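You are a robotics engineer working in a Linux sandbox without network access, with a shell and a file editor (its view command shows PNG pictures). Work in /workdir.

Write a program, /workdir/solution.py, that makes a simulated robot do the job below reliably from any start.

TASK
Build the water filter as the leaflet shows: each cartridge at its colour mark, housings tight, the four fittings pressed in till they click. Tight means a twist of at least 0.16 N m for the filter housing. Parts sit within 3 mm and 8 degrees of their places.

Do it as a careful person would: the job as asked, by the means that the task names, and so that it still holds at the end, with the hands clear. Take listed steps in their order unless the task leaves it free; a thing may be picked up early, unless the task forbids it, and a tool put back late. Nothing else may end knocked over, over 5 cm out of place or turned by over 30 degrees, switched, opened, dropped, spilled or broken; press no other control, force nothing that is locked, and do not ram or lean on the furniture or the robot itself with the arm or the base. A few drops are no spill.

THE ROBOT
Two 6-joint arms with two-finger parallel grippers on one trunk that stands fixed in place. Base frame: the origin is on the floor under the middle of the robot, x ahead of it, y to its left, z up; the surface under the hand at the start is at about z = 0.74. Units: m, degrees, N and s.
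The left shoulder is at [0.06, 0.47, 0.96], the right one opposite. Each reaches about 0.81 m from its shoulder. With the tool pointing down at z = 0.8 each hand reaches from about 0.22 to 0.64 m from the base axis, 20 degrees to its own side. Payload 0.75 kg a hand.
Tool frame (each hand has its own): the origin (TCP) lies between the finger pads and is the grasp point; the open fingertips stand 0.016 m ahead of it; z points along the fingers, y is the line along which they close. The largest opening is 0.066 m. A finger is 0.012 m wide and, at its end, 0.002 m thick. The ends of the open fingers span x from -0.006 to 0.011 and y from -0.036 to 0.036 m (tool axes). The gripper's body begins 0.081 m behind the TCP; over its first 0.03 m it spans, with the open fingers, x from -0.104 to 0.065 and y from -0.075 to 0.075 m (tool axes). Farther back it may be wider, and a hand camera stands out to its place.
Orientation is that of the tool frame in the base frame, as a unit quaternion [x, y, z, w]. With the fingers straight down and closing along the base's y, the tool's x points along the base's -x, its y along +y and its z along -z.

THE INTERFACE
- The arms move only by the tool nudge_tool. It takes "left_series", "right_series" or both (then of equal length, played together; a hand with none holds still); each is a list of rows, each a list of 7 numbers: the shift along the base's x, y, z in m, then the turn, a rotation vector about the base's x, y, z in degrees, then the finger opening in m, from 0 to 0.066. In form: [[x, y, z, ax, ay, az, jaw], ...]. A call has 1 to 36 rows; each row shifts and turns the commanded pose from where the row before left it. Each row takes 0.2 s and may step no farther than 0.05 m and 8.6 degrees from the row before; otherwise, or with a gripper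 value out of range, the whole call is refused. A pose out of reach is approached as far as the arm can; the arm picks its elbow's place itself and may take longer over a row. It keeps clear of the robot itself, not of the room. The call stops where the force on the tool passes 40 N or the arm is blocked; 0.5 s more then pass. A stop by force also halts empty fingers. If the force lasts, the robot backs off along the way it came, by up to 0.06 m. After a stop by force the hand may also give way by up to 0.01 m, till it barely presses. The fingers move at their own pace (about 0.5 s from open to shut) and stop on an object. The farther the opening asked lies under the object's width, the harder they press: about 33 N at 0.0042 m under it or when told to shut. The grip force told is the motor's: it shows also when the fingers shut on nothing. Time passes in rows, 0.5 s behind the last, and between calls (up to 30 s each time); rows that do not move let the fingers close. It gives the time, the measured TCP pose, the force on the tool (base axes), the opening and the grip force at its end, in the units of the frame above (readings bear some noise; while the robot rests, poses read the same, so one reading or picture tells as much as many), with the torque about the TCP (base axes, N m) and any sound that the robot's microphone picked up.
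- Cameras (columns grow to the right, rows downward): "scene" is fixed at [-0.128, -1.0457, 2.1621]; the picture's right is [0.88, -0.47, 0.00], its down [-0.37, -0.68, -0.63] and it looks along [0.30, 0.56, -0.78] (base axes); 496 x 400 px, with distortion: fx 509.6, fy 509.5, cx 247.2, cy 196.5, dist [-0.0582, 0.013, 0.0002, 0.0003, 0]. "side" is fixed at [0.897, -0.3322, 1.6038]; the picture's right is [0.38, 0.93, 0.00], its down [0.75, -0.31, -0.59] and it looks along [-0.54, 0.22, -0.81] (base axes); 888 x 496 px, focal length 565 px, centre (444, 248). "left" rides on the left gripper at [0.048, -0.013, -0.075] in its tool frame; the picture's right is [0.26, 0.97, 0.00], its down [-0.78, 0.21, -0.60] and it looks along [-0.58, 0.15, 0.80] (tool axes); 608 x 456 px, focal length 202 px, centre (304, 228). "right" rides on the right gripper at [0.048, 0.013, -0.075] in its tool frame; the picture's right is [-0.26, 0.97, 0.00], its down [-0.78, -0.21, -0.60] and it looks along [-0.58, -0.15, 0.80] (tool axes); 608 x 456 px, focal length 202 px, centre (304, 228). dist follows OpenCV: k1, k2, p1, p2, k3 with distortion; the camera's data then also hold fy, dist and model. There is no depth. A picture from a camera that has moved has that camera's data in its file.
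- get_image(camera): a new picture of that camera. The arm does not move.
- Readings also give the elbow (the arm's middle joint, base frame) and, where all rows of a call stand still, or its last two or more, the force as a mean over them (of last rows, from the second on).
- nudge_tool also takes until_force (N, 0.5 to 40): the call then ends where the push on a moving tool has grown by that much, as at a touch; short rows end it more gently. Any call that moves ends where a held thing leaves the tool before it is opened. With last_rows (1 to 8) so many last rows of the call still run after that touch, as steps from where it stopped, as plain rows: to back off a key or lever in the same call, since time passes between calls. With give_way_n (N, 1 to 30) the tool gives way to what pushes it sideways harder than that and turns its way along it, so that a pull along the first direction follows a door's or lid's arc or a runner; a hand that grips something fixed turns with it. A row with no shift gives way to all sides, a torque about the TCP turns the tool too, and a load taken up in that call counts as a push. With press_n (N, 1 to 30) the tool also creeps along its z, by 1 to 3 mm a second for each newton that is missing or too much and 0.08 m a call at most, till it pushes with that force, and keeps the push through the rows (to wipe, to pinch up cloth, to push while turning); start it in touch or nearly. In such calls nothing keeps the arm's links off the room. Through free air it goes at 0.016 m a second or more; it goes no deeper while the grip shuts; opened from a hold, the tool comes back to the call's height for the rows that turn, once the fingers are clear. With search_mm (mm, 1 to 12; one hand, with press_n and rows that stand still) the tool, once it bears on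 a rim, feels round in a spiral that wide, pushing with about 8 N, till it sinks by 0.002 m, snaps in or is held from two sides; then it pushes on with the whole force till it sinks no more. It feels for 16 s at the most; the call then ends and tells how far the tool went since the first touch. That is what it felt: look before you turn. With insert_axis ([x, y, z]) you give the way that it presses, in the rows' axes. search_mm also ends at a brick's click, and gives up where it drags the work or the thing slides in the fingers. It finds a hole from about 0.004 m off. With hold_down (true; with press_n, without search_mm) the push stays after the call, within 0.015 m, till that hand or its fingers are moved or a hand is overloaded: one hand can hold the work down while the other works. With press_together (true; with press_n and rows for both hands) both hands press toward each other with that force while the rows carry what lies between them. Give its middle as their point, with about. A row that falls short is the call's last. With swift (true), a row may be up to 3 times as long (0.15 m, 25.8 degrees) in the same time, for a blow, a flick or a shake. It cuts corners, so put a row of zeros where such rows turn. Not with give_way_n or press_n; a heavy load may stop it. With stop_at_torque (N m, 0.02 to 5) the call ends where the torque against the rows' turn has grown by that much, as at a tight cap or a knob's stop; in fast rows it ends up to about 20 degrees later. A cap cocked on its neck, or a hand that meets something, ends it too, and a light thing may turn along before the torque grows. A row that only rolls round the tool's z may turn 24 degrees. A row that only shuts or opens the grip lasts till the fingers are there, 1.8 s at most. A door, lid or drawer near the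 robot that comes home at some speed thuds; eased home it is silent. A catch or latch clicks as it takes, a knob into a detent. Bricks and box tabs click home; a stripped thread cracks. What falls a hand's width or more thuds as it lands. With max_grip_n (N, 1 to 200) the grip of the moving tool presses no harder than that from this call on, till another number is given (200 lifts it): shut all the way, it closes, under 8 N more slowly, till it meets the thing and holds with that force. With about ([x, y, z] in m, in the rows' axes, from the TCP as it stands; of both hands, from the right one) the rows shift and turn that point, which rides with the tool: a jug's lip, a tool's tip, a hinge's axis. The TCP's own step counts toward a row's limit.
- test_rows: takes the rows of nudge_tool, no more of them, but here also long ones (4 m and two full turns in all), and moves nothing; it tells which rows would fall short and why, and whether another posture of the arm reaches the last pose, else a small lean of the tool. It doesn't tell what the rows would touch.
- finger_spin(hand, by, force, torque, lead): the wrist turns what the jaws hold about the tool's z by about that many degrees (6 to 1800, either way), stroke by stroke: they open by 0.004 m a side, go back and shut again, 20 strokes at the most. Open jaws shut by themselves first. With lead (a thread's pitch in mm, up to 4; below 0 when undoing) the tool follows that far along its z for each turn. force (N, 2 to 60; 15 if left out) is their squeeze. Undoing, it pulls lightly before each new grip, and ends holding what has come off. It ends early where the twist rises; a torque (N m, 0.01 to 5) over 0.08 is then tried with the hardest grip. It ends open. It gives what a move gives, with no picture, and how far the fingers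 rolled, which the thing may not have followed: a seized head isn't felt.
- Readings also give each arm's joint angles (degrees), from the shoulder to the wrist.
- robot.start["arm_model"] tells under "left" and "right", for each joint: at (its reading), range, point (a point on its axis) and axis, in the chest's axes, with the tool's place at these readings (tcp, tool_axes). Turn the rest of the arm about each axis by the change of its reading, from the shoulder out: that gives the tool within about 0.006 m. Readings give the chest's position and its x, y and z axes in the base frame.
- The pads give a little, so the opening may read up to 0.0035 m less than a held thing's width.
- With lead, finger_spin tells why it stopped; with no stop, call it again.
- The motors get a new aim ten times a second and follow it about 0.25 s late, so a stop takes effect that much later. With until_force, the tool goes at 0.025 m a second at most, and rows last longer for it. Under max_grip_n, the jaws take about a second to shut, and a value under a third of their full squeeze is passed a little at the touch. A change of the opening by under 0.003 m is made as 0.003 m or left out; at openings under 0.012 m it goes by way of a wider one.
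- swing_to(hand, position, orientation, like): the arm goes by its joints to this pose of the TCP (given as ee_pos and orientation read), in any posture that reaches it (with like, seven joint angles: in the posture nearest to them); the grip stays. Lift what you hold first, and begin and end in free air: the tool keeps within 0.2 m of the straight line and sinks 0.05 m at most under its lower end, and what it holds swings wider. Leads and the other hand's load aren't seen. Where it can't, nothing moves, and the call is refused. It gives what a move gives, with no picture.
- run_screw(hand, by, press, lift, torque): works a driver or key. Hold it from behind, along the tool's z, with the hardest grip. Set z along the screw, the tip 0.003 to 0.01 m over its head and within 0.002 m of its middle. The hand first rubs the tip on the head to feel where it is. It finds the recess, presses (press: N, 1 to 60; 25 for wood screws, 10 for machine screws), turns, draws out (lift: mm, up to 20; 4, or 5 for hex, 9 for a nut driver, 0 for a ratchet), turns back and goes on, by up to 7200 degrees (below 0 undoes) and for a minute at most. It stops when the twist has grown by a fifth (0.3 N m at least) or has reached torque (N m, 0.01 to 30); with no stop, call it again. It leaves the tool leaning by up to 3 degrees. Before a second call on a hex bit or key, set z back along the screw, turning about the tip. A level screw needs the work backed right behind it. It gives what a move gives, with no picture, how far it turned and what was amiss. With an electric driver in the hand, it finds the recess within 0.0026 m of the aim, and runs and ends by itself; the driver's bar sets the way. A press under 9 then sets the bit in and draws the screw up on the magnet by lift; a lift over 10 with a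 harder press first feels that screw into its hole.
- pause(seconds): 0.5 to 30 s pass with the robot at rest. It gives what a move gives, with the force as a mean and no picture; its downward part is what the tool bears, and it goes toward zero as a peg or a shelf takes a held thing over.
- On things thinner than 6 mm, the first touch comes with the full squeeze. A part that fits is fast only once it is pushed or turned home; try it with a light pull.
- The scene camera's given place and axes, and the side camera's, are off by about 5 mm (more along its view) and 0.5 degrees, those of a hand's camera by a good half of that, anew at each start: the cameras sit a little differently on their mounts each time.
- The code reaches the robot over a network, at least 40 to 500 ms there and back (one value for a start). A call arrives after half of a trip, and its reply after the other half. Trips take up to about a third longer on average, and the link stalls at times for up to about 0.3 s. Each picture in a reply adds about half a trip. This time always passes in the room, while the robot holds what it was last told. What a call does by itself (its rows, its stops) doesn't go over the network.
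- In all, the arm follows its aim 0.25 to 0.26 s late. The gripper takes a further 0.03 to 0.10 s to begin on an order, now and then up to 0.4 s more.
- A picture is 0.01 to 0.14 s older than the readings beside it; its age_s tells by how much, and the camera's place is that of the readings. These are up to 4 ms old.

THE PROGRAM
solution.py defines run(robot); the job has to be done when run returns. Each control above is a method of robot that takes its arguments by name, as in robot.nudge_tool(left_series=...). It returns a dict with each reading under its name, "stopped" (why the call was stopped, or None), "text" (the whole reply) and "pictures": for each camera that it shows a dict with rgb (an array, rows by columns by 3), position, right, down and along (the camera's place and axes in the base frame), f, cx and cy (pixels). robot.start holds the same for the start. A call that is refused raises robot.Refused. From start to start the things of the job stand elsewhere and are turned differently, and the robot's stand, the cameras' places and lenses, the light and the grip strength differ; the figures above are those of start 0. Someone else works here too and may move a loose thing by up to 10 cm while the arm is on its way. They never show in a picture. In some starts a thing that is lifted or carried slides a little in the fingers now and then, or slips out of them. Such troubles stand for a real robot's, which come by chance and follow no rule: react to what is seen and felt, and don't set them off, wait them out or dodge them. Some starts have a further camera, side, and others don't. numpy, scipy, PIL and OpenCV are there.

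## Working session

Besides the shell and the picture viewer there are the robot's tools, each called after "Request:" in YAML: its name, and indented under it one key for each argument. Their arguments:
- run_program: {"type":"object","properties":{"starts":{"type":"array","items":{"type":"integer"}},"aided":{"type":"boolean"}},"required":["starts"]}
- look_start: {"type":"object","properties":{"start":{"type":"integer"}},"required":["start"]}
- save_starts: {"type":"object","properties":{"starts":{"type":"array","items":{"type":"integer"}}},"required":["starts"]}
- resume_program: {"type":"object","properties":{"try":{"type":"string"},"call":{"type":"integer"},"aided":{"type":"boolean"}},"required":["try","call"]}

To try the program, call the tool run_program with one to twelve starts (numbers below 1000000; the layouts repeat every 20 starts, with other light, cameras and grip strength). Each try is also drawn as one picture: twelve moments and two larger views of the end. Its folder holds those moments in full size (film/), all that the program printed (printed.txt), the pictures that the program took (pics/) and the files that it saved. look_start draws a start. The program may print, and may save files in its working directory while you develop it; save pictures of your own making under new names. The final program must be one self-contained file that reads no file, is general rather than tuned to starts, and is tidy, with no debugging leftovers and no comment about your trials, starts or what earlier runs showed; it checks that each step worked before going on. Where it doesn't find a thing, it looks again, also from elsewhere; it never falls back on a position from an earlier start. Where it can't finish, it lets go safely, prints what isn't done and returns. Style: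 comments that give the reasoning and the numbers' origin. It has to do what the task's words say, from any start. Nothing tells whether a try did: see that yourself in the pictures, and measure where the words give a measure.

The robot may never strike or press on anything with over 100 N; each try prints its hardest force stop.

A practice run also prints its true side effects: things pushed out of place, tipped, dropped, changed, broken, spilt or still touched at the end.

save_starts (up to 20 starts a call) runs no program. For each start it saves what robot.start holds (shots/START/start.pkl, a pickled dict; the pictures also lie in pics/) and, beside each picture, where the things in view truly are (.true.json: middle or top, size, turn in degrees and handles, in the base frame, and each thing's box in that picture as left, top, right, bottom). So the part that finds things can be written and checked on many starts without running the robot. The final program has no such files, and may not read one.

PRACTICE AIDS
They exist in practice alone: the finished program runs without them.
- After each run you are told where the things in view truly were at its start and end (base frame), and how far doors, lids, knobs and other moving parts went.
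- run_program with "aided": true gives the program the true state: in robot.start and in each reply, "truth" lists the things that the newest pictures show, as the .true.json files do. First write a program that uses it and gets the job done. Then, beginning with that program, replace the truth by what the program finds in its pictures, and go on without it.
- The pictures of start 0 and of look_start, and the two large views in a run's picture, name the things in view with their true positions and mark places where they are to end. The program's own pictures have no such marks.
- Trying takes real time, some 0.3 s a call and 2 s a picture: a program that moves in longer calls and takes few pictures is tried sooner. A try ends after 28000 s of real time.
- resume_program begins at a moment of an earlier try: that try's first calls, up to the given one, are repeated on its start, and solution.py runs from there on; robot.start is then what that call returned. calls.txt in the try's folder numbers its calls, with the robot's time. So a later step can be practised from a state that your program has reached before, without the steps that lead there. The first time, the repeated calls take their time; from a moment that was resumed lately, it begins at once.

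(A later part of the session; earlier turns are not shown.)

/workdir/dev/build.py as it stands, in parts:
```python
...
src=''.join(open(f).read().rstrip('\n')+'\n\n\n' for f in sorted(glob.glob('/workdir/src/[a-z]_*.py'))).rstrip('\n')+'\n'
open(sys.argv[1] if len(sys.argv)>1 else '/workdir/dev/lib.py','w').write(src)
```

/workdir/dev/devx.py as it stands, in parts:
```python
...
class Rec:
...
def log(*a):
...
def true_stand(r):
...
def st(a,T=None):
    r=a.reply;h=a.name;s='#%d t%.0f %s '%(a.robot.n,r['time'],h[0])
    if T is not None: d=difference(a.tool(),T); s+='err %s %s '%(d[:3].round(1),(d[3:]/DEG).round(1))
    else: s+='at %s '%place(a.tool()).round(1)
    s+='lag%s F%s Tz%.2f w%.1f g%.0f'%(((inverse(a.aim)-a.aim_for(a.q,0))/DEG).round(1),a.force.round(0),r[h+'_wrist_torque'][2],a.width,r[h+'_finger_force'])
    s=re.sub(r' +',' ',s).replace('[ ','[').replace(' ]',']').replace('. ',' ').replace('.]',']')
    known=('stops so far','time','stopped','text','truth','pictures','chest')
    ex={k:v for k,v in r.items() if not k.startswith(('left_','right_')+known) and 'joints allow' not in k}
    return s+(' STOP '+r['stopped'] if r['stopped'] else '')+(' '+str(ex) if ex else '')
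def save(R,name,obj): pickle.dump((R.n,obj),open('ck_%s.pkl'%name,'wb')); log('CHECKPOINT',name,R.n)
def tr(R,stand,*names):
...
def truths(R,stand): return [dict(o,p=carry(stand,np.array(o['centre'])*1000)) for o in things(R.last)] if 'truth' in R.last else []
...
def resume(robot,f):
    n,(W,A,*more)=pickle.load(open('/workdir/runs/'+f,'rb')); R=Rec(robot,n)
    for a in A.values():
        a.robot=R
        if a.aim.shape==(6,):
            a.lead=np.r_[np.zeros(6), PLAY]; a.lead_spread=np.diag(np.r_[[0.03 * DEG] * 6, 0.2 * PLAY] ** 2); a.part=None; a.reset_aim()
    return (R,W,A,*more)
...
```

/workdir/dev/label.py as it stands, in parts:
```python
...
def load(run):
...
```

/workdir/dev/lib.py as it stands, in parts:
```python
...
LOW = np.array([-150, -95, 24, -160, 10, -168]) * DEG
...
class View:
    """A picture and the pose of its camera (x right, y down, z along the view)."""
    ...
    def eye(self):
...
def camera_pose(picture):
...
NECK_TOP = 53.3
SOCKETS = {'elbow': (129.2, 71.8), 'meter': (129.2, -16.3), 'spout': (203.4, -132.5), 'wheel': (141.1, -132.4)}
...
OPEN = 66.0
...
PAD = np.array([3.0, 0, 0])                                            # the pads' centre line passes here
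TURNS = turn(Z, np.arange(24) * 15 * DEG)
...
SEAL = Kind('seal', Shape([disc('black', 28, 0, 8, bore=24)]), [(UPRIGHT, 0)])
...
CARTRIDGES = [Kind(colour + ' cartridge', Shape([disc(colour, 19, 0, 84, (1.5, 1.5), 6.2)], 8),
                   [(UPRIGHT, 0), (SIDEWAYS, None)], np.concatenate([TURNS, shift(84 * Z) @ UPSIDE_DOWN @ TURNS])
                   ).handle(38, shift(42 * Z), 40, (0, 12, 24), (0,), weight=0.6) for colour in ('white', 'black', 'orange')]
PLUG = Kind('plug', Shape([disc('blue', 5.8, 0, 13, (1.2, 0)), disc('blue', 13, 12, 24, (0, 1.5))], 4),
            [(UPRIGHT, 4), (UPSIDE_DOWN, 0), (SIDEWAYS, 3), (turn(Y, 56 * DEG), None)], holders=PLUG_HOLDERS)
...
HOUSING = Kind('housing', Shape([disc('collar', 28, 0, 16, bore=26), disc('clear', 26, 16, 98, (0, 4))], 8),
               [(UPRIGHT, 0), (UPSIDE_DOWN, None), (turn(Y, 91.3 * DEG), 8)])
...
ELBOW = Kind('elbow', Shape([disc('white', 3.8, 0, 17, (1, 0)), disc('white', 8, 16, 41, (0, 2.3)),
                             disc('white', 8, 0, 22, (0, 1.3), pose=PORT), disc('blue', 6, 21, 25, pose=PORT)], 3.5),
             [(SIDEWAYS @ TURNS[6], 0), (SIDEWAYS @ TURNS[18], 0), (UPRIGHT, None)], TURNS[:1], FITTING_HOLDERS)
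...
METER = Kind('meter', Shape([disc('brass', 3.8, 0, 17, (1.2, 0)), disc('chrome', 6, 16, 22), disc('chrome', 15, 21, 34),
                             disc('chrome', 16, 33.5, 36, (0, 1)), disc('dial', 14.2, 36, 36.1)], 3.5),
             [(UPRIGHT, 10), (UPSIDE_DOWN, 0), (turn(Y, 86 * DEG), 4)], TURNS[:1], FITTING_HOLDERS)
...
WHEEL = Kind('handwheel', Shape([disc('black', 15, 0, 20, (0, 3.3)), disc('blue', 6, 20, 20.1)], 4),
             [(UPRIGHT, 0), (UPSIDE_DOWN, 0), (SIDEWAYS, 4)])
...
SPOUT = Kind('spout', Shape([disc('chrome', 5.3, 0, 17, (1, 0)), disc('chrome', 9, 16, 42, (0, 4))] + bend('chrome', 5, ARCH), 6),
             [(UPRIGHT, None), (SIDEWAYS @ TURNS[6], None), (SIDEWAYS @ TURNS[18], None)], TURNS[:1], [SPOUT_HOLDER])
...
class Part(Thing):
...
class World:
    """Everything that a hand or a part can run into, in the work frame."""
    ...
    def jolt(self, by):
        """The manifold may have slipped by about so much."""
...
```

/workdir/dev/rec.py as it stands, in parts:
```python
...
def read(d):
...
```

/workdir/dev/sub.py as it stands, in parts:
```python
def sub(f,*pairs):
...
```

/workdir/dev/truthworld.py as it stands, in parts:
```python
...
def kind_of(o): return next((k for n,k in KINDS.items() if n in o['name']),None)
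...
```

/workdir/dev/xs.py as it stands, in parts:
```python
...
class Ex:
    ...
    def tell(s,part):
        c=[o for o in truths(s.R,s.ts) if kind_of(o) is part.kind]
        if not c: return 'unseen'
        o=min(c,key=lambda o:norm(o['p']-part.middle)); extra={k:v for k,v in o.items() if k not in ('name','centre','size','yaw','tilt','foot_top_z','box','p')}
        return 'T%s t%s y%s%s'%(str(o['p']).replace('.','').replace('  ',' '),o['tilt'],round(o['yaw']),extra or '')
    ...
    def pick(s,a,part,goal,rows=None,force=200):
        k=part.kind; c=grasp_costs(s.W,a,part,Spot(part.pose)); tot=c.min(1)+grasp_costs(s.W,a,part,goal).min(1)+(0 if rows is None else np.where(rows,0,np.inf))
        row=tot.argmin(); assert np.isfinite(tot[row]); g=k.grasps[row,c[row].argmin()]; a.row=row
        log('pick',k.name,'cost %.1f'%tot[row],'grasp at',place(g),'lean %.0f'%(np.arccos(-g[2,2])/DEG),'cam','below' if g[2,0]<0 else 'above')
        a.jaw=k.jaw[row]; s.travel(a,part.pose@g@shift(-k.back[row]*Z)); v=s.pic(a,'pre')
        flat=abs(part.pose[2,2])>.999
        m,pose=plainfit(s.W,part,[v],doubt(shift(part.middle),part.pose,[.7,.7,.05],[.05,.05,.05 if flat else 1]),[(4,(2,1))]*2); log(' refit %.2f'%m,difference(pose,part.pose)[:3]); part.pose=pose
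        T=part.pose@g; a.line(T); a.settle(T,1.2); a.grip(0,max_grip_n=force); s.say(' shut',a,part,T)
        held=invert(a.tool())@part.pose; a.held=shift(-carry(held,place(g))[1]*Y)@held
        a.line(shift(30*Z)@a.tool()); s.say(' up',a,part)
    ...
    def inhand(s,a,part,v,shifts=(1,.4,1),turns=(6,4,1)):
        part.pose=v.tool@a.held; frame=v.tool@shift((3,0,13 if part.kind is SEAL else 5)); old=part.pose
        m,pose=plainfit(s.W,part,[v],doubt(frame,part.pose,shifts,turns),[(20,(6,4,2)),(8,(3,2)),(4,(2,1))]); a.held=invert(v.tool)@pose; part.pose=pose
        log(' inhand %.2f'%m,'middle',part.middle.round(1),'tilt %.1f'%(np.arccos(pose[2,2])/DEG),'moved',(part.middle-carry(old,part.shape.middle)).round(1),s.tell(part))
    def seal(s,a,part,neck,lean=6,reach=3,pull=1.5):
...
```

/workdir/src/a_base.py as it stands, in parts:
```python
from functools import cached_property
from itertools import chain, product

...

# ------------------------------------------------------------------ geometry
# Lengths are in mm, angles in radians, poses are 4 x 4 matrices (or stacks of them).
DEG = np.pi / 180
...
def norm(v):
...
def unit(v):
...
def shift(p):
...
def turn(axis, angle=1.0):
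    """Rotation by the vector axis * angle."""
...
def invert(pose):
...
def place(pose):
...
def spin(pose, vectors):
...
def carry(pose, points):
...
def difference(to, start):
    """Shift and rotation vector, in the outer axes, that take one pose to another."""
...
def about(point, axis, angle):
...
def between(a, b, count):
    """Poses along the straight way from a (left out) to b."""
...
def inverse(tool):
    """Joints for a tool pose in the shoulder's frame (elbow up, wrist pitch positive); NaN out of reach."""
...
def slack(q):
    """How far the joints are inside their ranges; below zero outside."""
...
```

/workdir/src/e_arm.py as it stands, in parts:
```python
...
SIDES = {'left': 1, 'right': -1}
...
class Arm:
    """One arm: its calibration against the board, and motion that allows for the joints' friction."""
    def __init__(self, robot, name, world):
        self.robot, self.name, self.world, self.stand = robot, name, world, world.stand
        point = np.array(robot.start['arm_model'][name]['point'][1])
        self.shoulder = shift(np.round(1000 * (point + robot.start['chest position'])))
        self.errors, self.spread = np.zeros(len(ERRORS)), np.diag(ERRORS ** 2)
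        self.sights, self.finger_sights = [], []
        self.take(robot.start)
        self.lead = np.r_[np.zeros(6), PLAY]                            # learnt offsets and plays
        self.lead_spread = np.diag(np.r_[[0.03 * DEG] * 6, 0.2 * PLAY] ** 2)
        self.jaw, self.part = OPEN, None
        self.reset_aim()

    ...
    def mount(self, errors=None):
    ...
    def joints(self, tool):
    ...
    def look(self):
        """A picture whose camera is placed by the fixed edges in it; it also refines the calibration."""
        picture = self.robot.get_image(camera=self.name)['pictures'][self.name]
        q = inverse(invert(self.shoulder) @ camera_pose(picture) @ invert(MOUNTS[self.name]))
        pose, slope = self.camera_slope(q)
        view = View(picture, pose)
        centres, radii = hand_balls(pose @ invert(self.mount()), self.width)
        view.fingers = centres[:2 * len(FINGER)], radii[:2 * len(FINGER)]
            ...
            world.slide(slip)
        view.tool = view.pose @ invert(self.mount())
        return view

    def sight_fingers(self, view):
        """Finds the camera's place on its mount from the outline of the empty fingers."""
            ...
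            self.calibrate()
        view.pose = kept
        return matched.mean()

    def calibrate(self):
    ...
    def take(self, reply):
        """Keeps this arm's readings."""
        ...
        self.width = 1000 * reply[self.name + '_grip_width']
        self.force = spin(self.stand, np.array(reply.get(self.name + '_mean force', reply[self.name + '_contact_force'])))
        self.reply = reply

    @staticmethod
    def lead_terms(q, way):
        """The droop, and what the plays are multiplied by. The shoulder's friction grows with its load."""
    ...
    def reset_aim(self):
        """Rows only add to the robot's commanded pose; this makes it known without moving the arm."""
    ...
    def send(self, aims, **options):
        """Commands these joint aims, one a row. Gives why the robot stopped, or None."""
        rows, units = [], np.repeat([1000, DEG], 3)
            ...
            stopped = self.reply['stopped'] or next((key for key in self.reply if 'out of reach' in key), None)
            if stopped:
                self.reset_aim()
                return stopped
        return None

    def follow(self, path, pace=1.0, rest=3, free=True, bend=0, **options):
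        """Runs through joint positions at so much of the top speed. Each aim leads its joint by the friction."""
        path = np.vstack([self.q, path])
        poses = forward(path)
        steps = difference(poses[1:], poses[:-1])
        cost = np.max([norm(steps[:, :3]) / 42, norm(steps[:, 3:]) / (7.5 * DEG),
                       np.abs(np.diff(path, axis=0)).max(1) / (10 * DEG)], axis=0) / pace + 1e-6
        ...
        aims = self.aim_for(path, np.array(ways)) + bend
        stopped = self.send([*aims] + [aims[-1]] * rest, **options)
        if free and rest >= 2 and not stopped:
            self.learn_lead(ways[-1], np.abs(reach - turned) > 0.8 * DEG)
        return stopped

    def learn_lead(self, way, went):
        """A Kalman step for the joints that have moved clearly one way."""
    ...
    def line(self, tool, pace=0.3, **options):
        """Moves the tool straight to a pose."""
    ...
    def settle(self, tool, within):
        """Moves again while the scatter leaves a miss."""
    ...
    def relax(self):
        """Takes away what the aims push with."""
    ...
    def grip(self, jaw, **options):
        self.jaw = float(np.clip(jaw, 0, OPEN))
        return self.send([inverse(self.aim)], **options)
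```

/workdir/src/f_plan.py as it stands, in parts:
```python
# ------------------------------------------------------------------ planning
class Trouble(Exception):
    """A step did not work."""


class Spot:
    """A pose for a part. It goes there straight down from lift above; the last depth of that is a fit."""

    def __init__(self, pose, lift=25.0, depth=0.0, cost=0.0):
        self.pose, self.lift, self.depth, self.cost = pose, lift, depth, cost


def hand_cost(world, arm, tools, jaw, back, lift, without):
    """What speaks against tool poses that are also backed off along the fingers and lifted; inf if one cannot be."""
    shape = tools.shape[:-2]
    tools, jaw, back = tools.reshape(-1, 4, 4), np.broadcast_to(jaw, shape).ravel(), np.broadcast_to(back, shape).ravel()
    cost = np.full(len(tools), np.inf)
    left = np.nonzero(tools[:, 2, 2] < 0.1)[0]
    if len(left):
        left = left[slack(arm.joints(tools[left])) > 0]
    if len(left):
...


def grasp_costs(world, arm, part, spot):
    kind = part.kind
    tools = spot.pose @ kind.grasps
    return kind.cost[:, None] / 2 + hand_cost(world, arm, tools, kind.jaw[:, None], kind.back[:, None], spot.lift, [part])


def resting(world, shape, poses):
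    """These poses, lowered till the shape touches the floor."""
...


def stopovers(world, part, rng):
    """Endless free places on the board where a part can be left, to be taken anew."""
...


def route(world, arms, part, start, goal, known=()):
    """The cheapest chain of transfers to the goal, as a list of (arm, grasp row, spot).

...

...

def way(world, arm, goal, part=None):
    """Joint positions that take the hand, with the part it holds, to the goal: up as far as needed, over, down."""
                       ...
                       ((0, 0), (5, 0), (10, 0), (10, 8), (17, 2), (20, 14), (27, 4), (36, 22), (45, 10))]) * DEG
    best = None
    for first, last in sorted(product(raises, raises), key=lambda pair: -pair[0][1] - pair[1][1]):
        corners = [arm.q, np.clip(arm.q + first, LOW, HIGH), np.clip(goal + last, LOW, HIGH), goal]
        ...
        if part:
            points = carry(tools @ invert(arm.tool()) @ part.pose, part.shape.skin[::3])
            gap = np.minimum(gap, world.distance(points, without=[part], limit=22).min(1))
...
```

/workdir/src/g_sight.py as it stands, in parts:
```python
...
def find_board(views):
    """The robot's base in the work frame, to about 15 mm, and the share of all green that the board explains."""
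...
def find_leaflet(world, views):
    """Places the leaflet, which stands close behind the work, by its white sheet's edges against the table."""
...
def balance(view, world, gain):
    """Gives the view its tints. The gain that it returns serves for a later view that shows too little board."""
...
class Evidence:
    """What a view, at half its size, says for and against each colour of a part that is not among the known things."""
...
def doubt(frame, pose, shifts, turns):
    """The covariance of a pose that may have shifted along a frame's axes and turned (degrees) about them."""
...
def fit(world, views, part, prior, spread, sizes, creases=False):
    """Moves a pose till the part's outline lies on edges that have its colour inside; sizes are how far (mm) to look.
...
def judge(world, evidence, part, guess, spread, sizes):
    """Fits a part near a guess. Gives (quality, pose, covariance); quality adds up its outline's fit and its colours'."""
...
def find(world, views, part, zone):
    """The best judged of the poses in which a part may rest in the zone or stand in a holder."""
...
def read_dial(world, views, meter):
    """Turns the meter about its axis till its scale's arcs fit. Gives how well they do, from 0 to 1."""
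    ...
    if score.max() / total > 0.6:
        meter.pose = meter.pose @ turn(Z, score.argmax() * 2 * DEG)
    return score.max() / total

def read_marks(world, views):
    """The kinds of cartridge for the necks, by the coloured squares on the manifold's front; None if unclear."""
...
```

```bash
cd /workdir && cat dev/sub.py dev/build.py && python3 - <<'E'
import sys; sys.path.insert(0,'dev')
from sub import *
sub('src/g_sight.py',("turn(Z, score.argmax() * 2 * DEG)","turn(Z, (2 * score.argmax() - 1) * DEG)"))
sub('src/a_base.py',("# ------------------------------------------------------------------ geometry","""
class Trouble(Exception):
    \"\"\"A step did not work.\"\"\"


# ------------------------------------------------------------------ geometry"""))
sub('src/e_arm.py',
("        self.sights, self.finger_sights = [], []\n        self.take(robot.start)\n",
 "        self.sights, self.finger_sights, self.gain = [], [], np.ones(3)\n        self.jaw, self.part, self.row, self.held = OPEN, None, None, None\n        self.take(robot.start)\n"),
("        self.jaw, self.part = OPEN, None\n",""),
("        view.tool = view.pose @ invert(self.mount())\n","        self.take(self.reply)\n        self.gain = balance(view, world, self.gain)\n"),
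("        view.pose = kept\n        return matched.mean()\n","        view.pose = kept\n"),
("        self.reply = reply\n","        self.reply = reply\n        if self.part:\n            self.part.pose = self.tool() @ self.held\n"),
("        self.force = spin(self.stand, np.array(reply.get(self.name + '_mean force', reply[self.name + '_contact_force'])))\n",
 "        self.twist = reply[self.name + '_wrist_torque'][2]\n"),
('''Gives why the robot stopped, or None."""''','''A stop that no option asked for is trouble."""'''),
("""            if stopped:
                self.reset_aim()
                return stopped
        return None
""","""            if stopped:
                reply = self.reply
                self.reset_aim()
                if not options:
                    raise Trouble(f'the {self.name} arm stopped: {stopped}')
                return reply
        return self.reply
"""),
("""        stopped = self.send([*aims] + [aims[-1]] * rest, **options)
        if free and rest >= 2 and not stopped:
            self.learn_lead(ways[-1], np.abs(reach - turned) > 0.8 * DEG)
        return stopped
""","""        reply = self.send([*aims] + [aims[-1]] * rest, **options)
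        if free and rest >= 2:
            self.learn_lead(ways[-1], np.abs(reach - turned) > 0.8 * DEG)
        return reply
"""),
("""        path = np.vstack([self.q, path])
""","""        path = np.vstack([self.q, path])
        if np.isnan(path).any():
            raise Trouble(f'out of the {self.name} arm\\'s reach')
"""),
("        return self.send([inverse(self.aim)], **options)\n","""        self.send([inverse(self.aim)], **options)

    def hold(self, part):
        \"\"\"From now on the part goes with the hand.\"\"\"
        self.part, self.held = part, invert(self.tool()) @ part.pose
"""))
s=open('src/f_plan.py').read()
a=s.index('class Trouble'); b=s.index('def hand_cost')
s=s[:a]+'''class Spot:
    """A pose for a part, in the frame of the thing that it is on, if any.

    The part goes there straight down from lift above; the last depth of that way is a close fit.
    """

    def __init__(self, pose, lift=28.0, depth=0.0, cost=0.0, on=None):
        self.local, self.lift, self.depth, self.cost, self.on = pose, lift, depth, cost, on

    @property
    def pose(self):
        return self.on.pose @ self.local if self.on else self.local


'''+s[b:]
a=s.index('def route('); b=s.index('def way(')
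s=s[:a]+'''def route(world, arms, part, goal, known=(), enough=8.0):
    """The cheapest chain of transfers to the goal: its cost, the first arm and grasp row, and the spots.

    Stopovers are drawn till a chain is good enough; what counts as good grows with their number.
    """
    def table(spot):
        return np.array([grasp_costs(world, arm, part, spot).min(1) for arm in arms])

    holder = next((arm for arm in arms if arm.part is part), None)
    here, tables, hops, spots, first = table(Spot(part.pose)), [], np.zeros((0, 0)), [], []
    if not (holder or np.isfinite(here).any()):
        raise Blocked(f'no room to grasp the {part.kind.name}')
    for spot in islice(chain([goal], known, stopovers(world, part)), 250):
        spots.append(spot)
        tables.append(table(spot))
        if not np.isfinite(tables[0]).any():
            break
        first.append(placing_costs(world, holder, spot).min() if holder else (here + tables[-1]).min())
        hops = np.pad(hops, (0, 1))
        hops[-1] = hops[:, -1] = (np.array(tables) + tables[-1]).min((1, 2))
        rest, onward = dijkstra(hops + [3 + spot.cost for spot in spots], indices=0, return_predecessors=True)
        total = rest + first
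        if total.min() < enough + 0.35 * len(spots):
            order = [total.argmin()]
            arm, row = np.unravel_index((here + tables[order[0]]).argmin(), here.shape)
            while order[-1]:
                order.append(onward[order[-1]])
            return total.min(), holder or arms[arm], row, [spots[k] for k in order]
    raise Blocked(f'no way to carry the {part.kind.name} to its place')


'''+s[b:]
open('src/f_plan.py','w').write(s)
sub('src/f_plan.py',("def stopovers(world, part, rng):","def stopovers(world, part):"),("    kind = part.kind\n    rests =","    kind, rng = part.kind, world.rng\n    rests ="),
("def resting(world",'''def placing_costs(world, arm, spot):
    """The same for the part that the arm holds, for each of its symmetric twins."""
    kind = arm.part.kind
    tools = spot.pose @ kind.symmetry @ invert(arm.held)
    return hand_cost(world, arm, tools, kind.jaw[arm.row], kind.back[arm.row], spot.lift, [arm.part])


def resting(world'''),
("def way(world, arm, goal, part=None):","def way(world, arm, goal):"),
("    best = None\n","    best, part = None, arm.part\n"),
("carry(tools @ invert(arm.tool()) @ part.pose,","carry(tools @ arm.held,"),
("class Spot:",'class Blocked(Trouble):\n    """There is no room for a part or the hand that takes it."""\n\n\nclass Spot:'))
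sub('src/a_base.py',("import chain, product","import chain, islice, product"))
E
cat > src/h_skills.py <<'E'
# -------------------------------------------------------------------- skills
# Where a part that has met a rim is tried next (mm): the fits have about 1 mm of play, and the aim errs by as much.
TAPS = [(0, 0, 0), (0, 0, 0)] + [spin(turn(Z, k * 137.5 * DEG), 0.75 * np.sqrt(k) * X) for k in range(2, 12)]
PITCH = 3.0                                                            # of the housings' thread


def travel(arm, tool):
    arm.follow(*way(arm.world, arm, arm.joints(tool)))


def aim(arm, spot, height=0.0, offset=0.0):
    """The tool pose that puts the held part so far above a spot."""
    return shift(height * Z + offset) @ spot.pose @ invert(arm.held)


def above(part, spot):
    return (place(part.pose) - place(spot.pose))[2]


def push(arm, tool, force, pace=0.15):
    """Moves the held part to where it may touch, bearing down on it with this force."""
    arm.world.jolt(0.15)
    return arm.line(tool, pace, free=False, bend=arm.bend(-force * Z, place(arm.part.pose)))


def inspect(arm):
    """Finds how the part sits in the fingers: as thought, or settled, or slipped. Gives the picture."""
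    view, part, fits = arm.look(), arm.part, []
    pads = arm.tool() @ shift(PAD + 10 * Z)
    for scale, sizes in ((0.5, (2.5, 1.2)), (1.2, (6, 2.5, 1.2)), (3.5, (12, 6, 2.5, 1.2))):
        spread = doubt(pads, part.pose, (1.2 * scale, 0.5, 1.2 * scale), scale * np.array([3, 4, 3]))
        share, pose, _ = fit(arm.world, [view], part, part.pose, spread, sizes)
        fits.append((share - 0.035 * scale, pose))
    arm.share, pose = max(fits, key=lambda one: one[0])
    if arm.share > 0.25:
        part.pose = pose
    if part.kind is METER:
        read_dial(arm.world, [view], part)
    arm.hold(part)
    return view


def clasp(arm, tool, width, force):
    """Goes round a part and shuts on it. Gives whether the opening is the part's; the pads give by up to 3.5 mm."""
    arm.line(tool)
    arm.settle(tool, 1.3)
    arm.grip(0, max_grip_n=force)
    return max(width - 5, 1.5) < arm.width < width + 2.5


def let_go(arm, kind, row):
    arm.relax()
    arm.part = None
    arm.grip(kind.jaw[row])
    arm.line(arm.tool() @ shift(-kind.back[row] * Z))


def insert(arm, spot):
    """Lowers the held part into its fit. Where it stays on the rim it is lifted and tried a little aside."""
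    entry = max(spot.depth - 8, 0)
    for count, offset in enumerate(TAPS):
        arm.line(aim(arm, spot, spot.depth + 2.5, offset))
        if count % 4 == 1:
            arm.world.jolt(0.5)
            inspect(arm)
        arm.settle(aim(arm, spot, spot.depth + 2.5, offset), 0.6)
        push(arm, aim(arm, spot, entry, offset), 2)
        if above(arm.part, spot) < spot.depth - 3:
            inspect(arm)
            if above(arm.part, spot) < spot.depth - 3 and norm(place(arm.part.pose - spot.pose)[:2]) < 3.5:
                return
    arm.line(aim(arm, spot, spot.lift))
    raise Trouble(f'the {arm.part.kind.name} does not go in')


def lower(arm, spot):
    """Puts the held part down on the board or into a loose fit."""
    if spot.depth:
        insert(arm, spot)
    else:
        arm.line(aim(arm, spot, 4))
    for force in (1, 3, 6):
        push(arm, aim(arm, spot), force)
        if above(arm.part, spot) < 1.2:
            break


def press(arm, spot):
    """Pushes a fitting home, harder and harder till it clicks; that takes 12 to 18 N."""
    insert(arm, spot)
    for force in (6, 12, 17, 22, 27, 32):
        if 'snap' in str(push(arm, aim(arm, spot), force).get('heard')):
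            push(arm, aim(arm, spot), force)
            return
    arm.relax()
    arm.line(aim(arm, spot, spot.lift))
    raise Trouble(f'the {arm.part.kind.name} did not click')


def hook(arm, spot, lean=8, reach=3, pull=1.5):
    """Puts a seal over its neck like a tyre: the far side first, drawn against the neck, then the pinched side."""
    def at(out, height, tilt):
        far = -unit(spin(spot.pose, carry(invert(arm.held), PAD + 14 * Z)) * [1, 1, 0])
        return shift(out * far) @ about(place(spot.pose) + height * Z - 26 * far, np.cross(Z, far), tilt * DEG) @ aim(arm, spot, height)

    arm.line(at(reach, 11, lean))
    inspect(arm)
    arm.settle(at(reach, 11, lean), 0.6)
    for out, height, tilt in ((reach, 2.5, lean), (-pull, 2, lean), (-pull / 2, -2.5, 0)):
        push(arm, at(out, height, tilt), 0)
    inspect(arm)


def best_stroke(world, arms, housing):
    """The arm, grasp row, first tool pose and angle of the longest easy clockwise turn."""
    options, kind = [], housing.kind
    for arm in arms:
        costs, q = grasp_costs(world, arm, housing, Spot(housing.pose, 5)), arm.joints(housing.pose @ kind.grasps)
        for row, first in np.argwhere(np.isfinite(costs)):
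            for count in range(2, 15):
                steps = first - np.arange(count + 1)
                if np.isfinite(costs[row, steps]).all() and np.abs(np.diff(q[row, steps], axis=0)).max() < 35 * DEG:
                    options.append((40 / count + costs[row, steps].max(), arm, row, housing.pose @ kind.grasps[row, first], count * 15 * DEG))
    if not options:
        raise Blocked('no room to turn the housing')
    return min(options, key=lambda option: option[0])[1:]


def swing(arm, centre, angle, drop, pace, **options):
    """Turns the hand about an upright axis, counter-clockwise, and lowers it evenly."""
    share = np.linspace(0, 1, int(abs(angle) / (3 * DEG)) + 2)[1:]
    tools = shift(-drop * share[:, None] * Z) @ about(centre, Z, angle * share) @ arm.tool()
    return arm.follow(arm.joints(tools), pace, **options)
E
cat > src/i_job.py <<'E'
# ------------------------------------------------------------------- the job
PARK = np.array([0, -30, 115, 0, 80, 0]) * DEG
# The left hand's poses for a look round (the right hand's are mirrored): place, then in degrees the heading
# away from the arm's own, the lean from upright, and the roll. They vary so as to calibrate the arm.
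SURVEY = [((20, 150, 230), 0, 5, 0), ((60, 90, 190), 20, 30, 0), ((40, 120, 210), -20, 15, 70), ((110, 60, 190), -25, 45, 0),
          ((210, 230, 220), 0, 25, -50), ((200, 360, 220), 10, 20, 20), ((30, 420, 200), 20, 10, -30), ((-10, 290, 200), 0, 10, 0)]
# Parts with telling colours are sought first, so that they are masked when the others are.
STOCK = [CARTRIDGES[2], *[PLUG] * 3, *[HOUSING] * 3, CARTRIDGES[1], *[SEAL] * 3, CARTRIDGES[0], WHEEL, ELBOW, METER, SPOUT]
SURE = 0.65                                                            # look-alikes reach a quality of 0.6 at most


def outlook(arm, at, heading, lean, roll):
    """A survey pose, drawn back towards the shoulder till it is in reach."""
    side = SIDES[arm.name]
    at = np.array(at) * [1, side, 1]
    away = unit((at - place(arm.base())) * [1, 1, 0])
    tools = (shift(at - np.arange(0, 300, 20)[:, None] * away) @ turn(Z, np.arctan2(away[1], away[0]) + side * heading * DEG)
             @ turn(Y, np.pi - lean * DEG) @ turn(Z, side * roll * DEG))
    return tools[np.argmax(slack(arm.joints(tools)) > 0)]


def workspace(points, margin=0):
    return (np.abs(points[..., 0] - 160) < 240 + margin) & (np.abs(points[..., 1]) < 560 + margin)


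class Job:
    def __init__(self, robot):
        fixed = [name for name in robot.start['pictures'] if name not in SIDES]
        pictures = [robot.start['pictures'][name] for name in fixed]
        for _ in range(3):
            stand, share = find_board([View(picture, camera_pose(picture)) for picture in pictures])
            if share > 0.4:
                break
            pictures = [robot.get_image(camera=name)['pictures'][name] for name in fixed]
        else:
            raise Trouble('the board is not in sight')
        self.world = World(stand)
        self.arms = [Arm(robot, name, self.world) for name in SIDES]

    def park(self, *arms):
        for arm in arms:
            if np.abs(arm.q - PARK).max() > 3 * DEG:
                travel(arm, arm.tool(PARK))

    def move(self, arm, tool):
        """One arm works at a time; the other waits in front of its shoulder."""
        self.park(*[other for other in self.arms if other is not arm])
        travel(arm, tool)

    # -- finding the parts
    def survey(self):
        """Calibrates both arms and finds the leaflet, the marks and every part."""
        views, world = [], self.world
        for arm in self.arms:
            arm.sight_fingers(arm.look())
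            arm.follow(np.linspace(arm.q, PARK, 30)[1:])
        for arm in self.arms:
            for pose in SURVEY:
                arm.follow(np.linspace(arm.q, arm.joints(outlook(arm, *pose)), 30)[1:])
                views.append(arm.look())
                arm.sight_fingers(views[-1])
            arm.follow(np.linspace(arm.q, PARK, 30)[1:])
        find_leaflet(world, views)
        for kind in STOCK:
            world.parts.append(Part(kind, shift(-999 * Z)))
            self.seek(world.parts[-1], views)
        for part in world.parts:
            if part.quality < 0.9:
                self.seek(part, views)
        self.marks = read_marks(world, views)

    def seek(self, part, views, zone=workspace):
        found = find(self.world, views, part, zone)
        if found[0] > part.quality:
            part.quality, part.pose, part.spread = found
            if part.kind is METER:
                read_dial(self.world, views, part)

    def confirm(self, part, view):
        """Fits a part anew where it is thought to be; if it is not there, seeks it round about."""
        spread = part.spread + doubt(shift(part.middle), part.pose, (1, 1, 0.2), (0.5, 0.5, 2))
        part.quality, pose, spread = judge(self.world, [Evidence(view, self.world, part)], part, part.pose, spread, (5, 2.5, 1.2))
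        if part.quality > SURE - 0.2:
            part.pose, part.spread = pose, spread
            if part.kind is METER:
                read_dial(self.world, [view], part)
        if part.quality < SURE + 0.15:
            last, part.quality = part.middle, part.quality + 0.1
            self.seek(part, [view], lambda points, margin=0: norm((points - last)[..., :2]) < 130 + margin)

    def hunt(self, part):
        """Looks for a part from more and more places, nearest first."""
        last, views = part.middle, []
        stations = sorted(((arm, outlook(arm, *pose)) for arm in self.arms for pose in SURVEY),
                          key=lambda station: norm(place(station[1]) - last))
        for arm, tool in stations:
            self.move(arm, tool)
            views.append(arm.look())
            if len(views) in (2, 4, 8, 16):
                self.seek(part, views)
                if part.quality > SURE + 0.2 - 0.025 * len(views):
                    return
        raise Trouble(f'the {part.kind.name} is not to be found')

    # -- moving them
    def pick(self, arm, part, row):
        """Takes the part, unless the look from just above shows that the plan no longer fits."""
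        kind, world = part.kind, self.world
        grasp = kind.grasps[row, grasp_costs(world, arm, part, Spot(part.pose))[row].argmin()]
        planned, back = part.pose @ grasp, shift(-kind.back[row] * Z)
        arm.jaw, arm.row = kind.jaw[row], row
        self.move(arm, planned @ back)
        self.confirm(part, arm.look())
        tool = part.pose @ grasp
        change = difference(tool, planned)
        if part.quality < SURE - 0.2 or norm(change[:3]) > 6 or norm(change[3:]) > 8 * DEG:
            return
        arm.settle(tool @ back, 2.5)
        if not clasp(arm, tool, kind.width[row], 200):
            let_go(arm, kind, row)
            part.quality = -1
            raise Trouble(f'missed the {kind.name}')
        part.pose = shift(spin(arm.tool(), -carry(invert(arm.tool()), place(tool))[1] * Y)) @ part.pose    # centred by the jaws
        arm.hold(part)
        arm.line(shift(28 * Z) @ arm.tool())
        inspect(arm)

    def hover(self, arm, spot):
        """Carries the held part above a spot. Gives whether it can be put there the way it now sits in the hand."""
        part, world = arm.part, self.world
        for _ in range(3):
            costs = placing_costs(world, arm, spot)
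            if not np.isfinite(costs.min()):
                break
            if np.isfinite(costs[0]) and norm(difference(part.pose, shift(spot.lift * Z) @ spot.pose) / np.repeat([8, 10 * DEG], 3)) < 1:
                return True
            arm.held = arm.held @ invert(part.kind.symmetry[costs.argmin()])
            self.move(arm, aim(arm, spot, spot.lift))
            view = inspect(arm)
            if isinstance(spot.on, Part):                               # a cartridge wobbles on its spigot
                base = spot.on
                base.pose = fit(world, [view], base, base.pose, doubt(base.pose, base.pose, (0.4, 0.4, 0.3), (2, 2, 0.01)), (6, 2.5, 1.2))[1]
        return False

    def bring(self, part, goal, skill):
        """Takes a part to its goal, by stopovers if need be, and puts it in with the skill. Plans anew after each step."""
        spots, enough = [goal], 8
        for _ in range(16):
            if part.quality < SURE - 0.2:
                self.hunt(part)
            enough, arm, row, spots = route(self.world, self.arms, part, goal, spots[:-1], enough + 1)
            if not arm.part:
                self.pick(arm, part, row)
            elif self.hover(arm, spots[0]):
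                spot = spots.pop(0)
                (skill if spot is goal else lower)(arm, spot)
                let_go(arm, part.kind, arm.row)
                part.spread = doubt(part.pose, part.pose, (1.5, 1.5, 1), (3, 3, 5))
                if spot is goal:
                    return arm
        raise Trouble(f'the {part.kind.name} does not get to its place')

    def check(self, arm, part, spot):
        """Makes sure by a picture that the part sits on its spot."""
        view, world = arm.look(), self.world
        evidence = [Evidence(view, world, part)]
        part.quality, part.pose, part.spread = max((
            judge(world, evidence, part, pose, doubt(shift(carry(pose, part.shape.middle)), pose, (1, 1, 3), (4, 4, 3)), (6, 2.5, 1.2))
            for pose in between(spot.pose, part.pose, 3).tolist() and chain([spot.pose], between(spot.pose, part.pose, 3))), key=lambda one: one[0])
        miss = difference(part.pose, spot.pose)
        return miss

    def screw(self, housing, spot):
        """Turns a housing on, stroke by stroke, till it is tight."""
        world, turned = self.world, 0
        arm, row, start, angle = best_stroke(world, self.arms, housing)
        arm.jaw = OPEN
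        self.move(arm, start @ shift(-HOUSING.back[row] * Z))
        arm.look()
        grasp = invert(spot.pose) @ start
        while turned < 1500 * DEG:
            if not clasp(arm, shift(-PITCH * turned / (2 * np.pi) * Z) @ spot.pose @ grasp, HOUSING.width[row], 10):
                let_go(arm, HOUSING, row)
                raise Trouble('missed the housing')
            first = arm.tool()
            reply = swing(arm, place(spot.pose), -angle, PITCH * angle / (2 * np.pi), 0.5, free=False,
                          bend=arm.bend(-2 * Z, place(spot.pose)), stop_at_torque=0.25)
            went = norm(difference(arm.tool(), first)[3:]) if reply['stopped'] else angle
            turned += went
            arm.relax()
            arm.grip(OPEN)
            world.jolt(0.3)
            if reply['stopped'] or abs(reply[arm.name + '_wrist_torque'][2]) > 0.3:
                break
            swing(arm, place(spot.pose), went, 0, 0.7, rest=0)
        let_go(arm, HOUSING, row)
        return arm

    def steps(self):
        """The leaflet's steps in their order: kind of part, spot and skill. The middle neck is the hardest to get at."""
        necks, sockets = self.world.riders[:6:2], dict(zip(SOCKETS, self.world.riders[6:]))
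        order = (1, 0, 2)
        cartridges = [next(part for part in self.world.parts if part.kind is kind) for kind in self.marks]
        return ([(SEAL, Spot(shift((NECK_TOP - 1) * Z), 14, on=necks[k]), hook) for k in order]
                + [(self.marks[k], Spot(shift(36 * Z), 32, 22, on=necks[k]), lower) for k in order]
                + [(PLUG, Spot(shift(72 * Z), 22, 12, on=cartridges[k]), lower) for k in order]
                + [(HOUSING, Spot(shift(49 * Z), 92, 5.4, on=necks[k]), lower) for k in order]
                + [(ELBOW, Spot(shift(31.6 * Z) @ TURNS[12], 26, 16, on=sockets['elbow']), press),
                   (METER, Spot(shift(31.6 * Z), 26, 16, on=sockets['meter']), press),
                   (SPOUT, Spot(shift(31 * Z) @ TURNS[18], 26, 16, on=sockets['spout']), press),
                   (WHEEL, Spot(shift(40 * Z), 23, 13, on=sockets['wheel']), press)])

    def choose(self, kind, goal):
        """The loose part of a kind that is easiest to bring."""
        def effort(part):
            here, there = (np.array([grasp_costs(self.world, arm, part, spot).min(1) for arm in self.arms])
                           for spot in (Spot(part.pose), goal))
            return min((here + there).min(), 30 + here.min())
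        return min((part for part in self.world.parts if part.kind is kind and not part.fitted), key=effort)
E
python3 - <<'E'
import sys; sys.path.insert(0,'/workdir/dev')
from sub import *
sub('/workdir/src/i_job.py',("between(spot.pose, part.pose, 3).tolist() and ",""),("self.world.riders[:6:2], dict(zip(SOCKETS, self.world.riders[6:]))","self.world.riders[:3], dict(zip(SOCKETS, self.world.riders[3:]))"))
E
python3 dev/build.py && python3 -c "
import sys;sys.path.insert(0,'dev');import lib;print(len(lib.World(lib.np.eye(4)).riders))"; sed -n 1,5p runs/027_start14/calls.txt
```

```text
def sub(f,*pairs):
    f=f if f.startswith('/') else '/workdir/'+f
    s=open(f).read()
    for a,b in pairs:
        assert a in s,(f,a); s=s.replace(a,b)
    open(f,'w').write(s)
def cut(f,a,b,new):
    f='/workdir/'+f; s=open(f).read(); i=s.index(a); j=s.index(b,i) if b else len(s); open(f,'w').write(s[:i]+new+s[j:])
import glob,sys
src=''.join(open(f).read().rstrip('\n')+'\n\n\n' for f in sorted(glob.glob('/workdir/src/[a-z]_*.py'))).rstrip('\n')+'\n'
open(sys.argv[1] if len(sys.argv)>1 else '/workdir/dev/lib.py','w').write(src)
7
1 1.1 s swing_to
2 1.9 s swing_to
3 1.9 s get_image
4 6.2 s nudge_tool
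5 6.2 s get_image
```

```bash
cd /workdir && python3 - <<'E'
import sys; sys.path.insert(0,'/workdir/dev')
from sub import *
sub('src/i_job.py',("< 1:\n                return True","< 1:\n                arm.settle(aim(arm, spot, spot.lift), 2)\n                return True"))
E
cat > dev/hx.py <<'E'
"""Practice harness: logs what the job does against the truth, and keeps checkpoints."""
import os,io,traceback
os.environ['OMP_NUM_THREADS']=os.environ['OPENBLAS_NUM_THREADS']='1'
from devx import *
from truthworld import kind_of
cv2.setNumThreads(1)
ALL={k.name:k for k in CARTRIDGES+[SEAL,PLUG,HOUSING,ELBOW,METER,WHEEL,SPOUT]}
class S: R=None; ts=None; tag='x'; deep=0; verbose=False
def f1(v): return '['+' '.join('%.1f'%x for x in np.ravel(v))+']'
def tilt(p): return np.arccos(np.clip(p[2,2],-1,1))/DEG
def tell(part):
    """Truth minus belief."""
    if S.ts is None: return ''
    c=[o for o in truths(S.R,S.ts) if kind_of(o) is part.kind]
    if not c: return 'unseen'
    o=min(c,key=lambda o:norm(o['p']-part.middle)); extra={k:v for k,v in o.items() if k not in ('name','centre','size','yaw','tilt','foot_top_z','box','p')}
    return 'T-B%s t%s/%.0f%s%s'%(f1(o['p']+[.45,-.45,0]-part.middle),o['tilt'],tilt(part.pose),'' if part.kind.round and part.kind is not METER else ' y%d/%.0f'%(o['yaw'],np.arctan2(part.pose[1,0],part.pose[0,0])/DEG),extra or '')
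def L(*a): log('#%d t%.0f'%(S.R.n,S.R.t),*a)
def extra(r):
    known=('stops so far','time','stopped','text','truth','pictures','chest')
    ex={k:v for k,v in r.items() if not k.startswith(('left_','right_')+known) and 'joints allow' not in k}
    return (' STOP '+r['stopped'] if r['stopped'] else '')+(' '+str(ex) if ex else '')
def hookup(owner,name,after=None,before=None):
    f=getattr(owner,name)
    def g(*a,**k):
        if before: before(*a,**k)
        t=time.process_time(); r=f(*a,**k); S.dt=time.process_time()-t
        if after: after(r,*a,**k)
        return r
    setattr(owner,name,g)
def onlook(v,a):
    v.tool=v.pose@invert(a.mount())
    pickle.dump((S.tag,v.pose,v.tool,(v.image*255+.5).astype(np.uint8),truths(S.R,S.ts) if S.ts is not None else [],v.fingers,[(p.kind.name,p.pose,p.fitted) for p in a.world.parts],a.part and a.world.parts.index(a.part),a.world.slip,a.world.leaflet,a.gain),open('v_%04d_%s.pkl'%(S.R.n,S.tag),'wb'))
    if v.share<.5: L('  LOW share %.2f'%v.share)
def onsend(r,a,aims,**k):
    if extra(r) or S.verbose: L('  sent',a.name[0],len(aims),k or '',extra(r))
def install():
    hookup(lib.Arm,'look',onlook); hookup(lib.Arm,'send',onsend)
    hookup(lib,'inspect',lambda v,a:L('  inhand %.2f'%a.share,'at',f1(place(a.part.pose)),'moved',f1(a.part.middle-S.mid),tell(a.part),'w%.1f'%a.width),lambda a:setattr(S,'mid',a.part.middle))
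    hookup(lib,'push',lambda r,a,T,force,**k:L('  push',force,'err',f1(difference(a.tool(),T)/np.repeat([1,DEG],3)),tell(a.part)))
    hookup(lib,'clasp',lambda r,a,T,*x:L('  clasp',r,'w%.1f'%a.width,'err',f1(difference(a.tool(),T)[:3]),'lean %.0f'%(180-tilt(T))))
    hookup(lib,'route',lambda r,w,arms,part,*x:L(' route %.1f'%r[0],r[1].name,'row',r[2],[(place(s.pose).round().astype(int).tolist(),round(tilt(s.pose))) for s in r[3][:-1]] or '','%.0fs'%S.dt if S.dt>2 else ''))
    hookup(lib,'best_stroke',lambda r,*x:L('  stroke',r[0].name,'row',r[1],'lean %.0f'%(180-tilt(r[2])),'z %.0f'%r[2][2,3],'angle %.0f'%(r[3]/DEG)))
    hookup(lib,'swing',lambda r,a,c,angle,*x,**k:angle<0 and L('  swing Tz',r[a.name+'_wrist_torque'][2],'F',f1(r[a.name+'_contact_force']),'z%.1f'%a.tool()[2,3],tell(S.part)))
    hookup(lib.Job,'confirm',lambda r,j,p,v:L('  confirm q%.2f'%p.quality,'moved',f1(p.middle-S.mid),tell(p)),lambda j,p,v:setattr(S,'mid',p.middle))
    hookup(lib.Job,'hunt',lambda r,j,p:L('  hunted',p.kind.name,'q%.2f'%p.quality,f1(p.middle),tell(p)))
    hookup(lib.Job,'check',lambda r,j,a,p,s:L('  check q%.2f'%p.quality,f1(difference(p.pose,s.pose)/np.repeat([1,DEG],3)),tell(p),'slip',f1(j.world.slip/[1,1,DEG])))
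    hookup(lib.Job,'survey',lambda r,j:L('stock',' '.join('%s%.2f'%(p.kind.name[:3],p.quality) for p in j.world.parts),[k.name[:3] for k in j.marks or []]))
class P(pickle.Pickler):
    def persistent_id(s,o):
        if isinstance(o,Kind): return 'K'+o.name
        if isinstance(o,Shape): return next(('S'+n for n,k in ALL.items() if k.shape is o),None)
        if isinstance(o,Rec): return 'R'
class U(pickle.Unpickler):
    def persistent_load(s,i): return S.R if i=='R' else ALL[i[1:]] if i[0]=='K' else ALL[i[1:]].shape
def checkpoint(job,name):
    with open('ck_%s.pkl'%name,'wb') as f: pickle.dump((S.R.n,S.ts),f); P(f).dump(job)
    L('CHECKPOINT',name)
def restore(robot,path):
    with open('/workdir/runs/'+path,'rb') as f:
        n,S.ts=pickle.load(f); S.R=robot and Rec(robot,n); return U(f).load()
def begin(robot):
    S.R=Rec(robot); S.ts=true_stand(robot.start) if 'truth' in robot.start else None; return S.R
START=int(re.findall(r'\d+',os.getcwd()+'0')[-1])//10
E
cat > solution.py <<'E'
import sys;sys.path.insert(0,'/workdir/dev')
from hx import *
def run(robot):
    install(); job=lib.Job(begin(robot)); S.tag='survey'; job.survey(); checkpoint(job,'0')
    for n,(kind,goal,skill) in enumerate(job.steps()):
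        part=S.part=job.choose(kind,goal); S.tag='%s%d'%(kind.name[:3],n); L('STEP',n,kind.name,f1(part.middle),'tilt %.0f'%tilt(part.pose))
        try:
            arm=job.bring(part,goal,skill)
            if kind is SEAL: goal=Spot(shift(32*Z),on=goal.on)
            if kind is HOUSING:
                job.check(arm,part,goal); arm=job.screw(part,goal); goal=Spot(shift(41*Z),on=goal.on)
            job.check(arm,part,goal); part.fitted=True
        except Trouble as e:
            L('TROUBLE',e)
            if any(a.part for a in job.arms): return
        checkpoint(job,str(n+1))
    job.park(*job.arms); L('cpu %.0f'%time.process_time())
E
python3 dev/build.py
```

```text
(no output)
```

Request:
run_program:
  starts: [0,7,14]
  aided: true

```text
start 0: the program ran to its end; ended at 2225 s after 825 calls; force stops 0; side effects: filter spout is still touched; picture: runs/028_start0/film.png
truly, at the start (base frame, m): housing seal middle [0.321, -0.002, 0.765], turned -90.0 degrees; white sediment cartridge middle [0.425, 0.189, 0.793], turned 14.0 degrees; blue end plug middle [0.3, 0.262, 0.763], turned -130.0 degrees; housing seal middle [0.321, -0.09, 0.765], turned -90.0 degrees; black carbon cartridge middle [0.409, 0.321, 0.793], turned 151.0 degrees; blue end plug middle [0.364, 0.055, 0.763], turned -105.0 degrees; housing seal middle [0.321, -0.178, 0.765], turned -90.0 degrees; orange scale cartridge middle [0.431, 0.128, 0.793], turned -18.0 degrees; blue end plug middle [0.387, 0.249, 0.763], turned 130.0 degrees; filter housing middle [0.504, 0.13, 0.779], turned -89.0 degrees; filter housing middle [0.539, 0.252, 0.779], turned -1.0 degrees; filter housing middle [0.469, -0.311, 0.779], turned 57.0 degrees; chrome spout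 middle [0.511, -0.43, 0.822], turned -90.0 degrees; black handwheel middle [0.386, -0.117, 0.761], turned -110.0 degrees; inlet elbow middle [0.326, -0.454, 0.759], turned 94.0 degrees; flow meter middle [0.367, -0.317, 0.769], turned 68.0 degrees
truly, at the end (base frame, m): housing seal middle [0.501, -0.155, 0.787], turned -114.0 degrees; white sediment cartridge middle [0.505, 0.018, 0.829], turned 14.0 degrees; blue end plug middle [0.3, 0.262, 0.763], turned -130.0 degrees; housing seal middle [0.505, 0.019, 0.787], turned -84.0 degrees; black carbon cartridge middle [0.503, -0.068, 0.829], turned 44.0 degrees; blue end plug middle [0.503, -0.068, 0.871], turned -119.0 degrees; housing seal middle [0.503, -0.068, 0.787], turned -119.0 degrees; orange scale cartridge middle [0.501, -0.155, 0.829], turned 29.0 degrees; blue end plug middle [0.505, 0.019, 0.871], turned 59.0 degrees; filter housing middle [0.505, 0.019, 0.84], turned 130.0 degrees; filter housing middle [0.5, -0.155, 0.84], turned -153.0 degrees; filter housing middle [0.503, -0.068, 0.84], turned 132.0 degrees; chrome spout middle [0.512, -0.261, 0.897], turned -92.0 degrees; black handwheel middle [0.386, -0.117, 0.761], turned -110.0 degrees; inlet elbow middle [0.435, -0.022, 0.804], turned -92.0 degrees; flow meter middle [0.442, -0.111, 0.801], turned -93.0 degrees

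start 7: the program ran to its end; ended at 1399 s after 629 calls; force stops 0; side effects: none; picture: runs/028_start7/film.png
truly, at the start (base frame, m): housing seal middle [0.321, 0.198, 0.765], turned -90.0 degrees; white sediment cartridge middle [0.408, 0.399, 0.793], turned -90.0 degrees; blue end plug middle [0.583, 0.327, 0.752], turned 172.0 degrees; housing seal middle [0.321, 0.11, 0.765], turned -90.0 degrees; black carbon cartridge middle [0.304, 0.468, 0.793], turned 36.0 degrees; blue end plug middle [0.348, 0.391, 0.763], turned -52.0 degrees; housing seal middle [0.321, 0.022, 0.765], turned -90.0 degrees; orange scale cartridge middle [0.408, 0.325, 0.793], turned -90.0 degrees; blue end plug middle [0.645, 0.385, 0.752], turned -83.0 degrees; filter housing middle [0.511, 0.335, 0.8], turned -90.0 degrees; filter housing middle [0.511, 0.435, 0.8], turned -90.0 degrees; filter housing middle [0.472, -0.124, 0.779], turned 38.0 degrees; chrome spout middle [0.511, -0.23, 0.822], turned -90.0 degrees; black handwheel middle [0.348, -0.269, 0.761], turned 15.0 degrees; inlet elbow middle [0.546, -0.193, 0.759], turned 1.0 degrees; flow meter middle [0.374, -0.215, 0.769], turned 96.0 degrees
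truly, at the end (base frame, m): housing seal middle [0.508, 0.139, 0.787], turned -33.0 degrees; white sediment cartridge middle [0.51, 0.226, 0.829], turned -79.0 degrees; blue end plug middle [0.51, 0.225, 0.871], turned 95.0 degrees; housing seal middle [0.507, 0.052, 0.787], turned -22.0 degrees; black carbon cartridge middle [0.509, 0.139, 0.829], turned -11.0 degrees; blue end plug middle [0.508, 0.139, 0.871], turned -151.0 degrees; housing seal middle [0.509, 0.226, 0.787], turned -52.0 degrees; orange scale cartridge middle [0.508, 0.052, 0.829], turned -77.0 degrees; blue end plug middle [0.507, 0.052, 0.871], turned 5.0 degrees; filter housing middle [0.509, 0.139, 0.84], turned -142.0 degrees; filter housing middle [0.509, 0.226, 0.846], turned 171.0 degrees; filter housing middle [0.508, 0.052, 0.844], turned -41.0 degrees; chrome spout middle [0.513, -0.051, 0.856], turned -104.0 degrees; black handwheel middle [0.348, -0.269, 0.761], turned 15.0 degrees; inlet elbow middle [0.546, -0.193, 0.759], turned 1.0 degrees; flow meter middle [0.448, 0.095, 0.801], turned -95.0 degrees

start 14: the program ran to its end; ended at 1811 s after 898 calls; force stops 0; side effects: filter housing2 is still touched; picture: runs/028_start14/film.png
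truly, at the start (base frame, m): housing seal middle [0.371, 0.098, 0.765], turned -90.0 degrees; white sediment cartridge middle [0.442, 0.298, 0.793], turned 163.0 degrees; blue end plug middle [0.411, 0.208, 0.763], turned -81.0 degrees; housing seal middle [0.371, 0.01, 0.765], turned -90.0 degrees; black carbon cartridge middle [0.493, 0.489, 0.758], turned 1.0 degrees; blue end plug middle [0.455, 0.353, 0.763], turned -175.0 degrees; housing seal middle [0.371, -0.078, 0.765], turned -90.0 degrees; orange scale cartridge middle [0.458, 0.225, 0.793], turned -90.0 degrees; blue end plug middle [0.542, 0.324, 0.763], turned -116.0 degrees; filter housing middle [0.523, 0.228, 0.779], turned 177.0 degrees; filter housing middle [0.644, 0.287, 0.774], turned 51.0 degrees; filter housing middle [0.574, -0.237, 0.779], turned -77.0 degrees; chrome spout middle [0.561, -0.33, 0.822], turned -90.0 degrees; black handwheel middle [0.432, -0.006, 0.761], turned -103.0 degrees; inlet elbow middle [0.495, -0.298, 0.759], turned 179.0 degrees; flow meter middle [0.346, -0.264, 0.769], turned 12.0 degrees
truly, at the end (base frame, m): housing seal middle [0.578, 0.121, 0.787], turned -71.0 degrees; white sediment cartridge middle [0.578, 0.12, 0.829], turned -176.0 degrees; blue end plug middle [0.578, 0.12, 0.871], turned -125.0 degrees; housing seal middle [0.568, -0.053, 0.787], turned -82.0 degrees; black carbon cartridge middle [0.573, 0.034, 0.829], turned -32.0 degrees; blue end plug middle [0.568, -0.053, 0.871], turned 120.0 degrees; housing seal middle [0.573, 0.034, 0.787], turned -59.0 degrees; orange scale cartridge middle [0.568, -0.053, 0.829], turned -55.0 degrees; blue end plug middle [0.573, 0.034, 0.871], turned -93.0 degrees; filter housing middle [0.573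, 0.034, 0.84], turned 156.0 degrees; filter housing middle [0.578, 0.12, 0.84], turned 95.0 degrees; filter housing middle [0.558, -0.05, 0.941], turned -159.0 degrees; chrome spout middle [0.567, -0.332, 0.822], turned -79.0 degrees; black handwheel middle [0.433, -0.007, 0.761], turned -103.0 degrees; inlet elbow middle [0.495, -0.299, 0.759], turned 179.0 degrees; flow meter middle [0.346, -0.265, 0.769], turned 11.0 degrees
```

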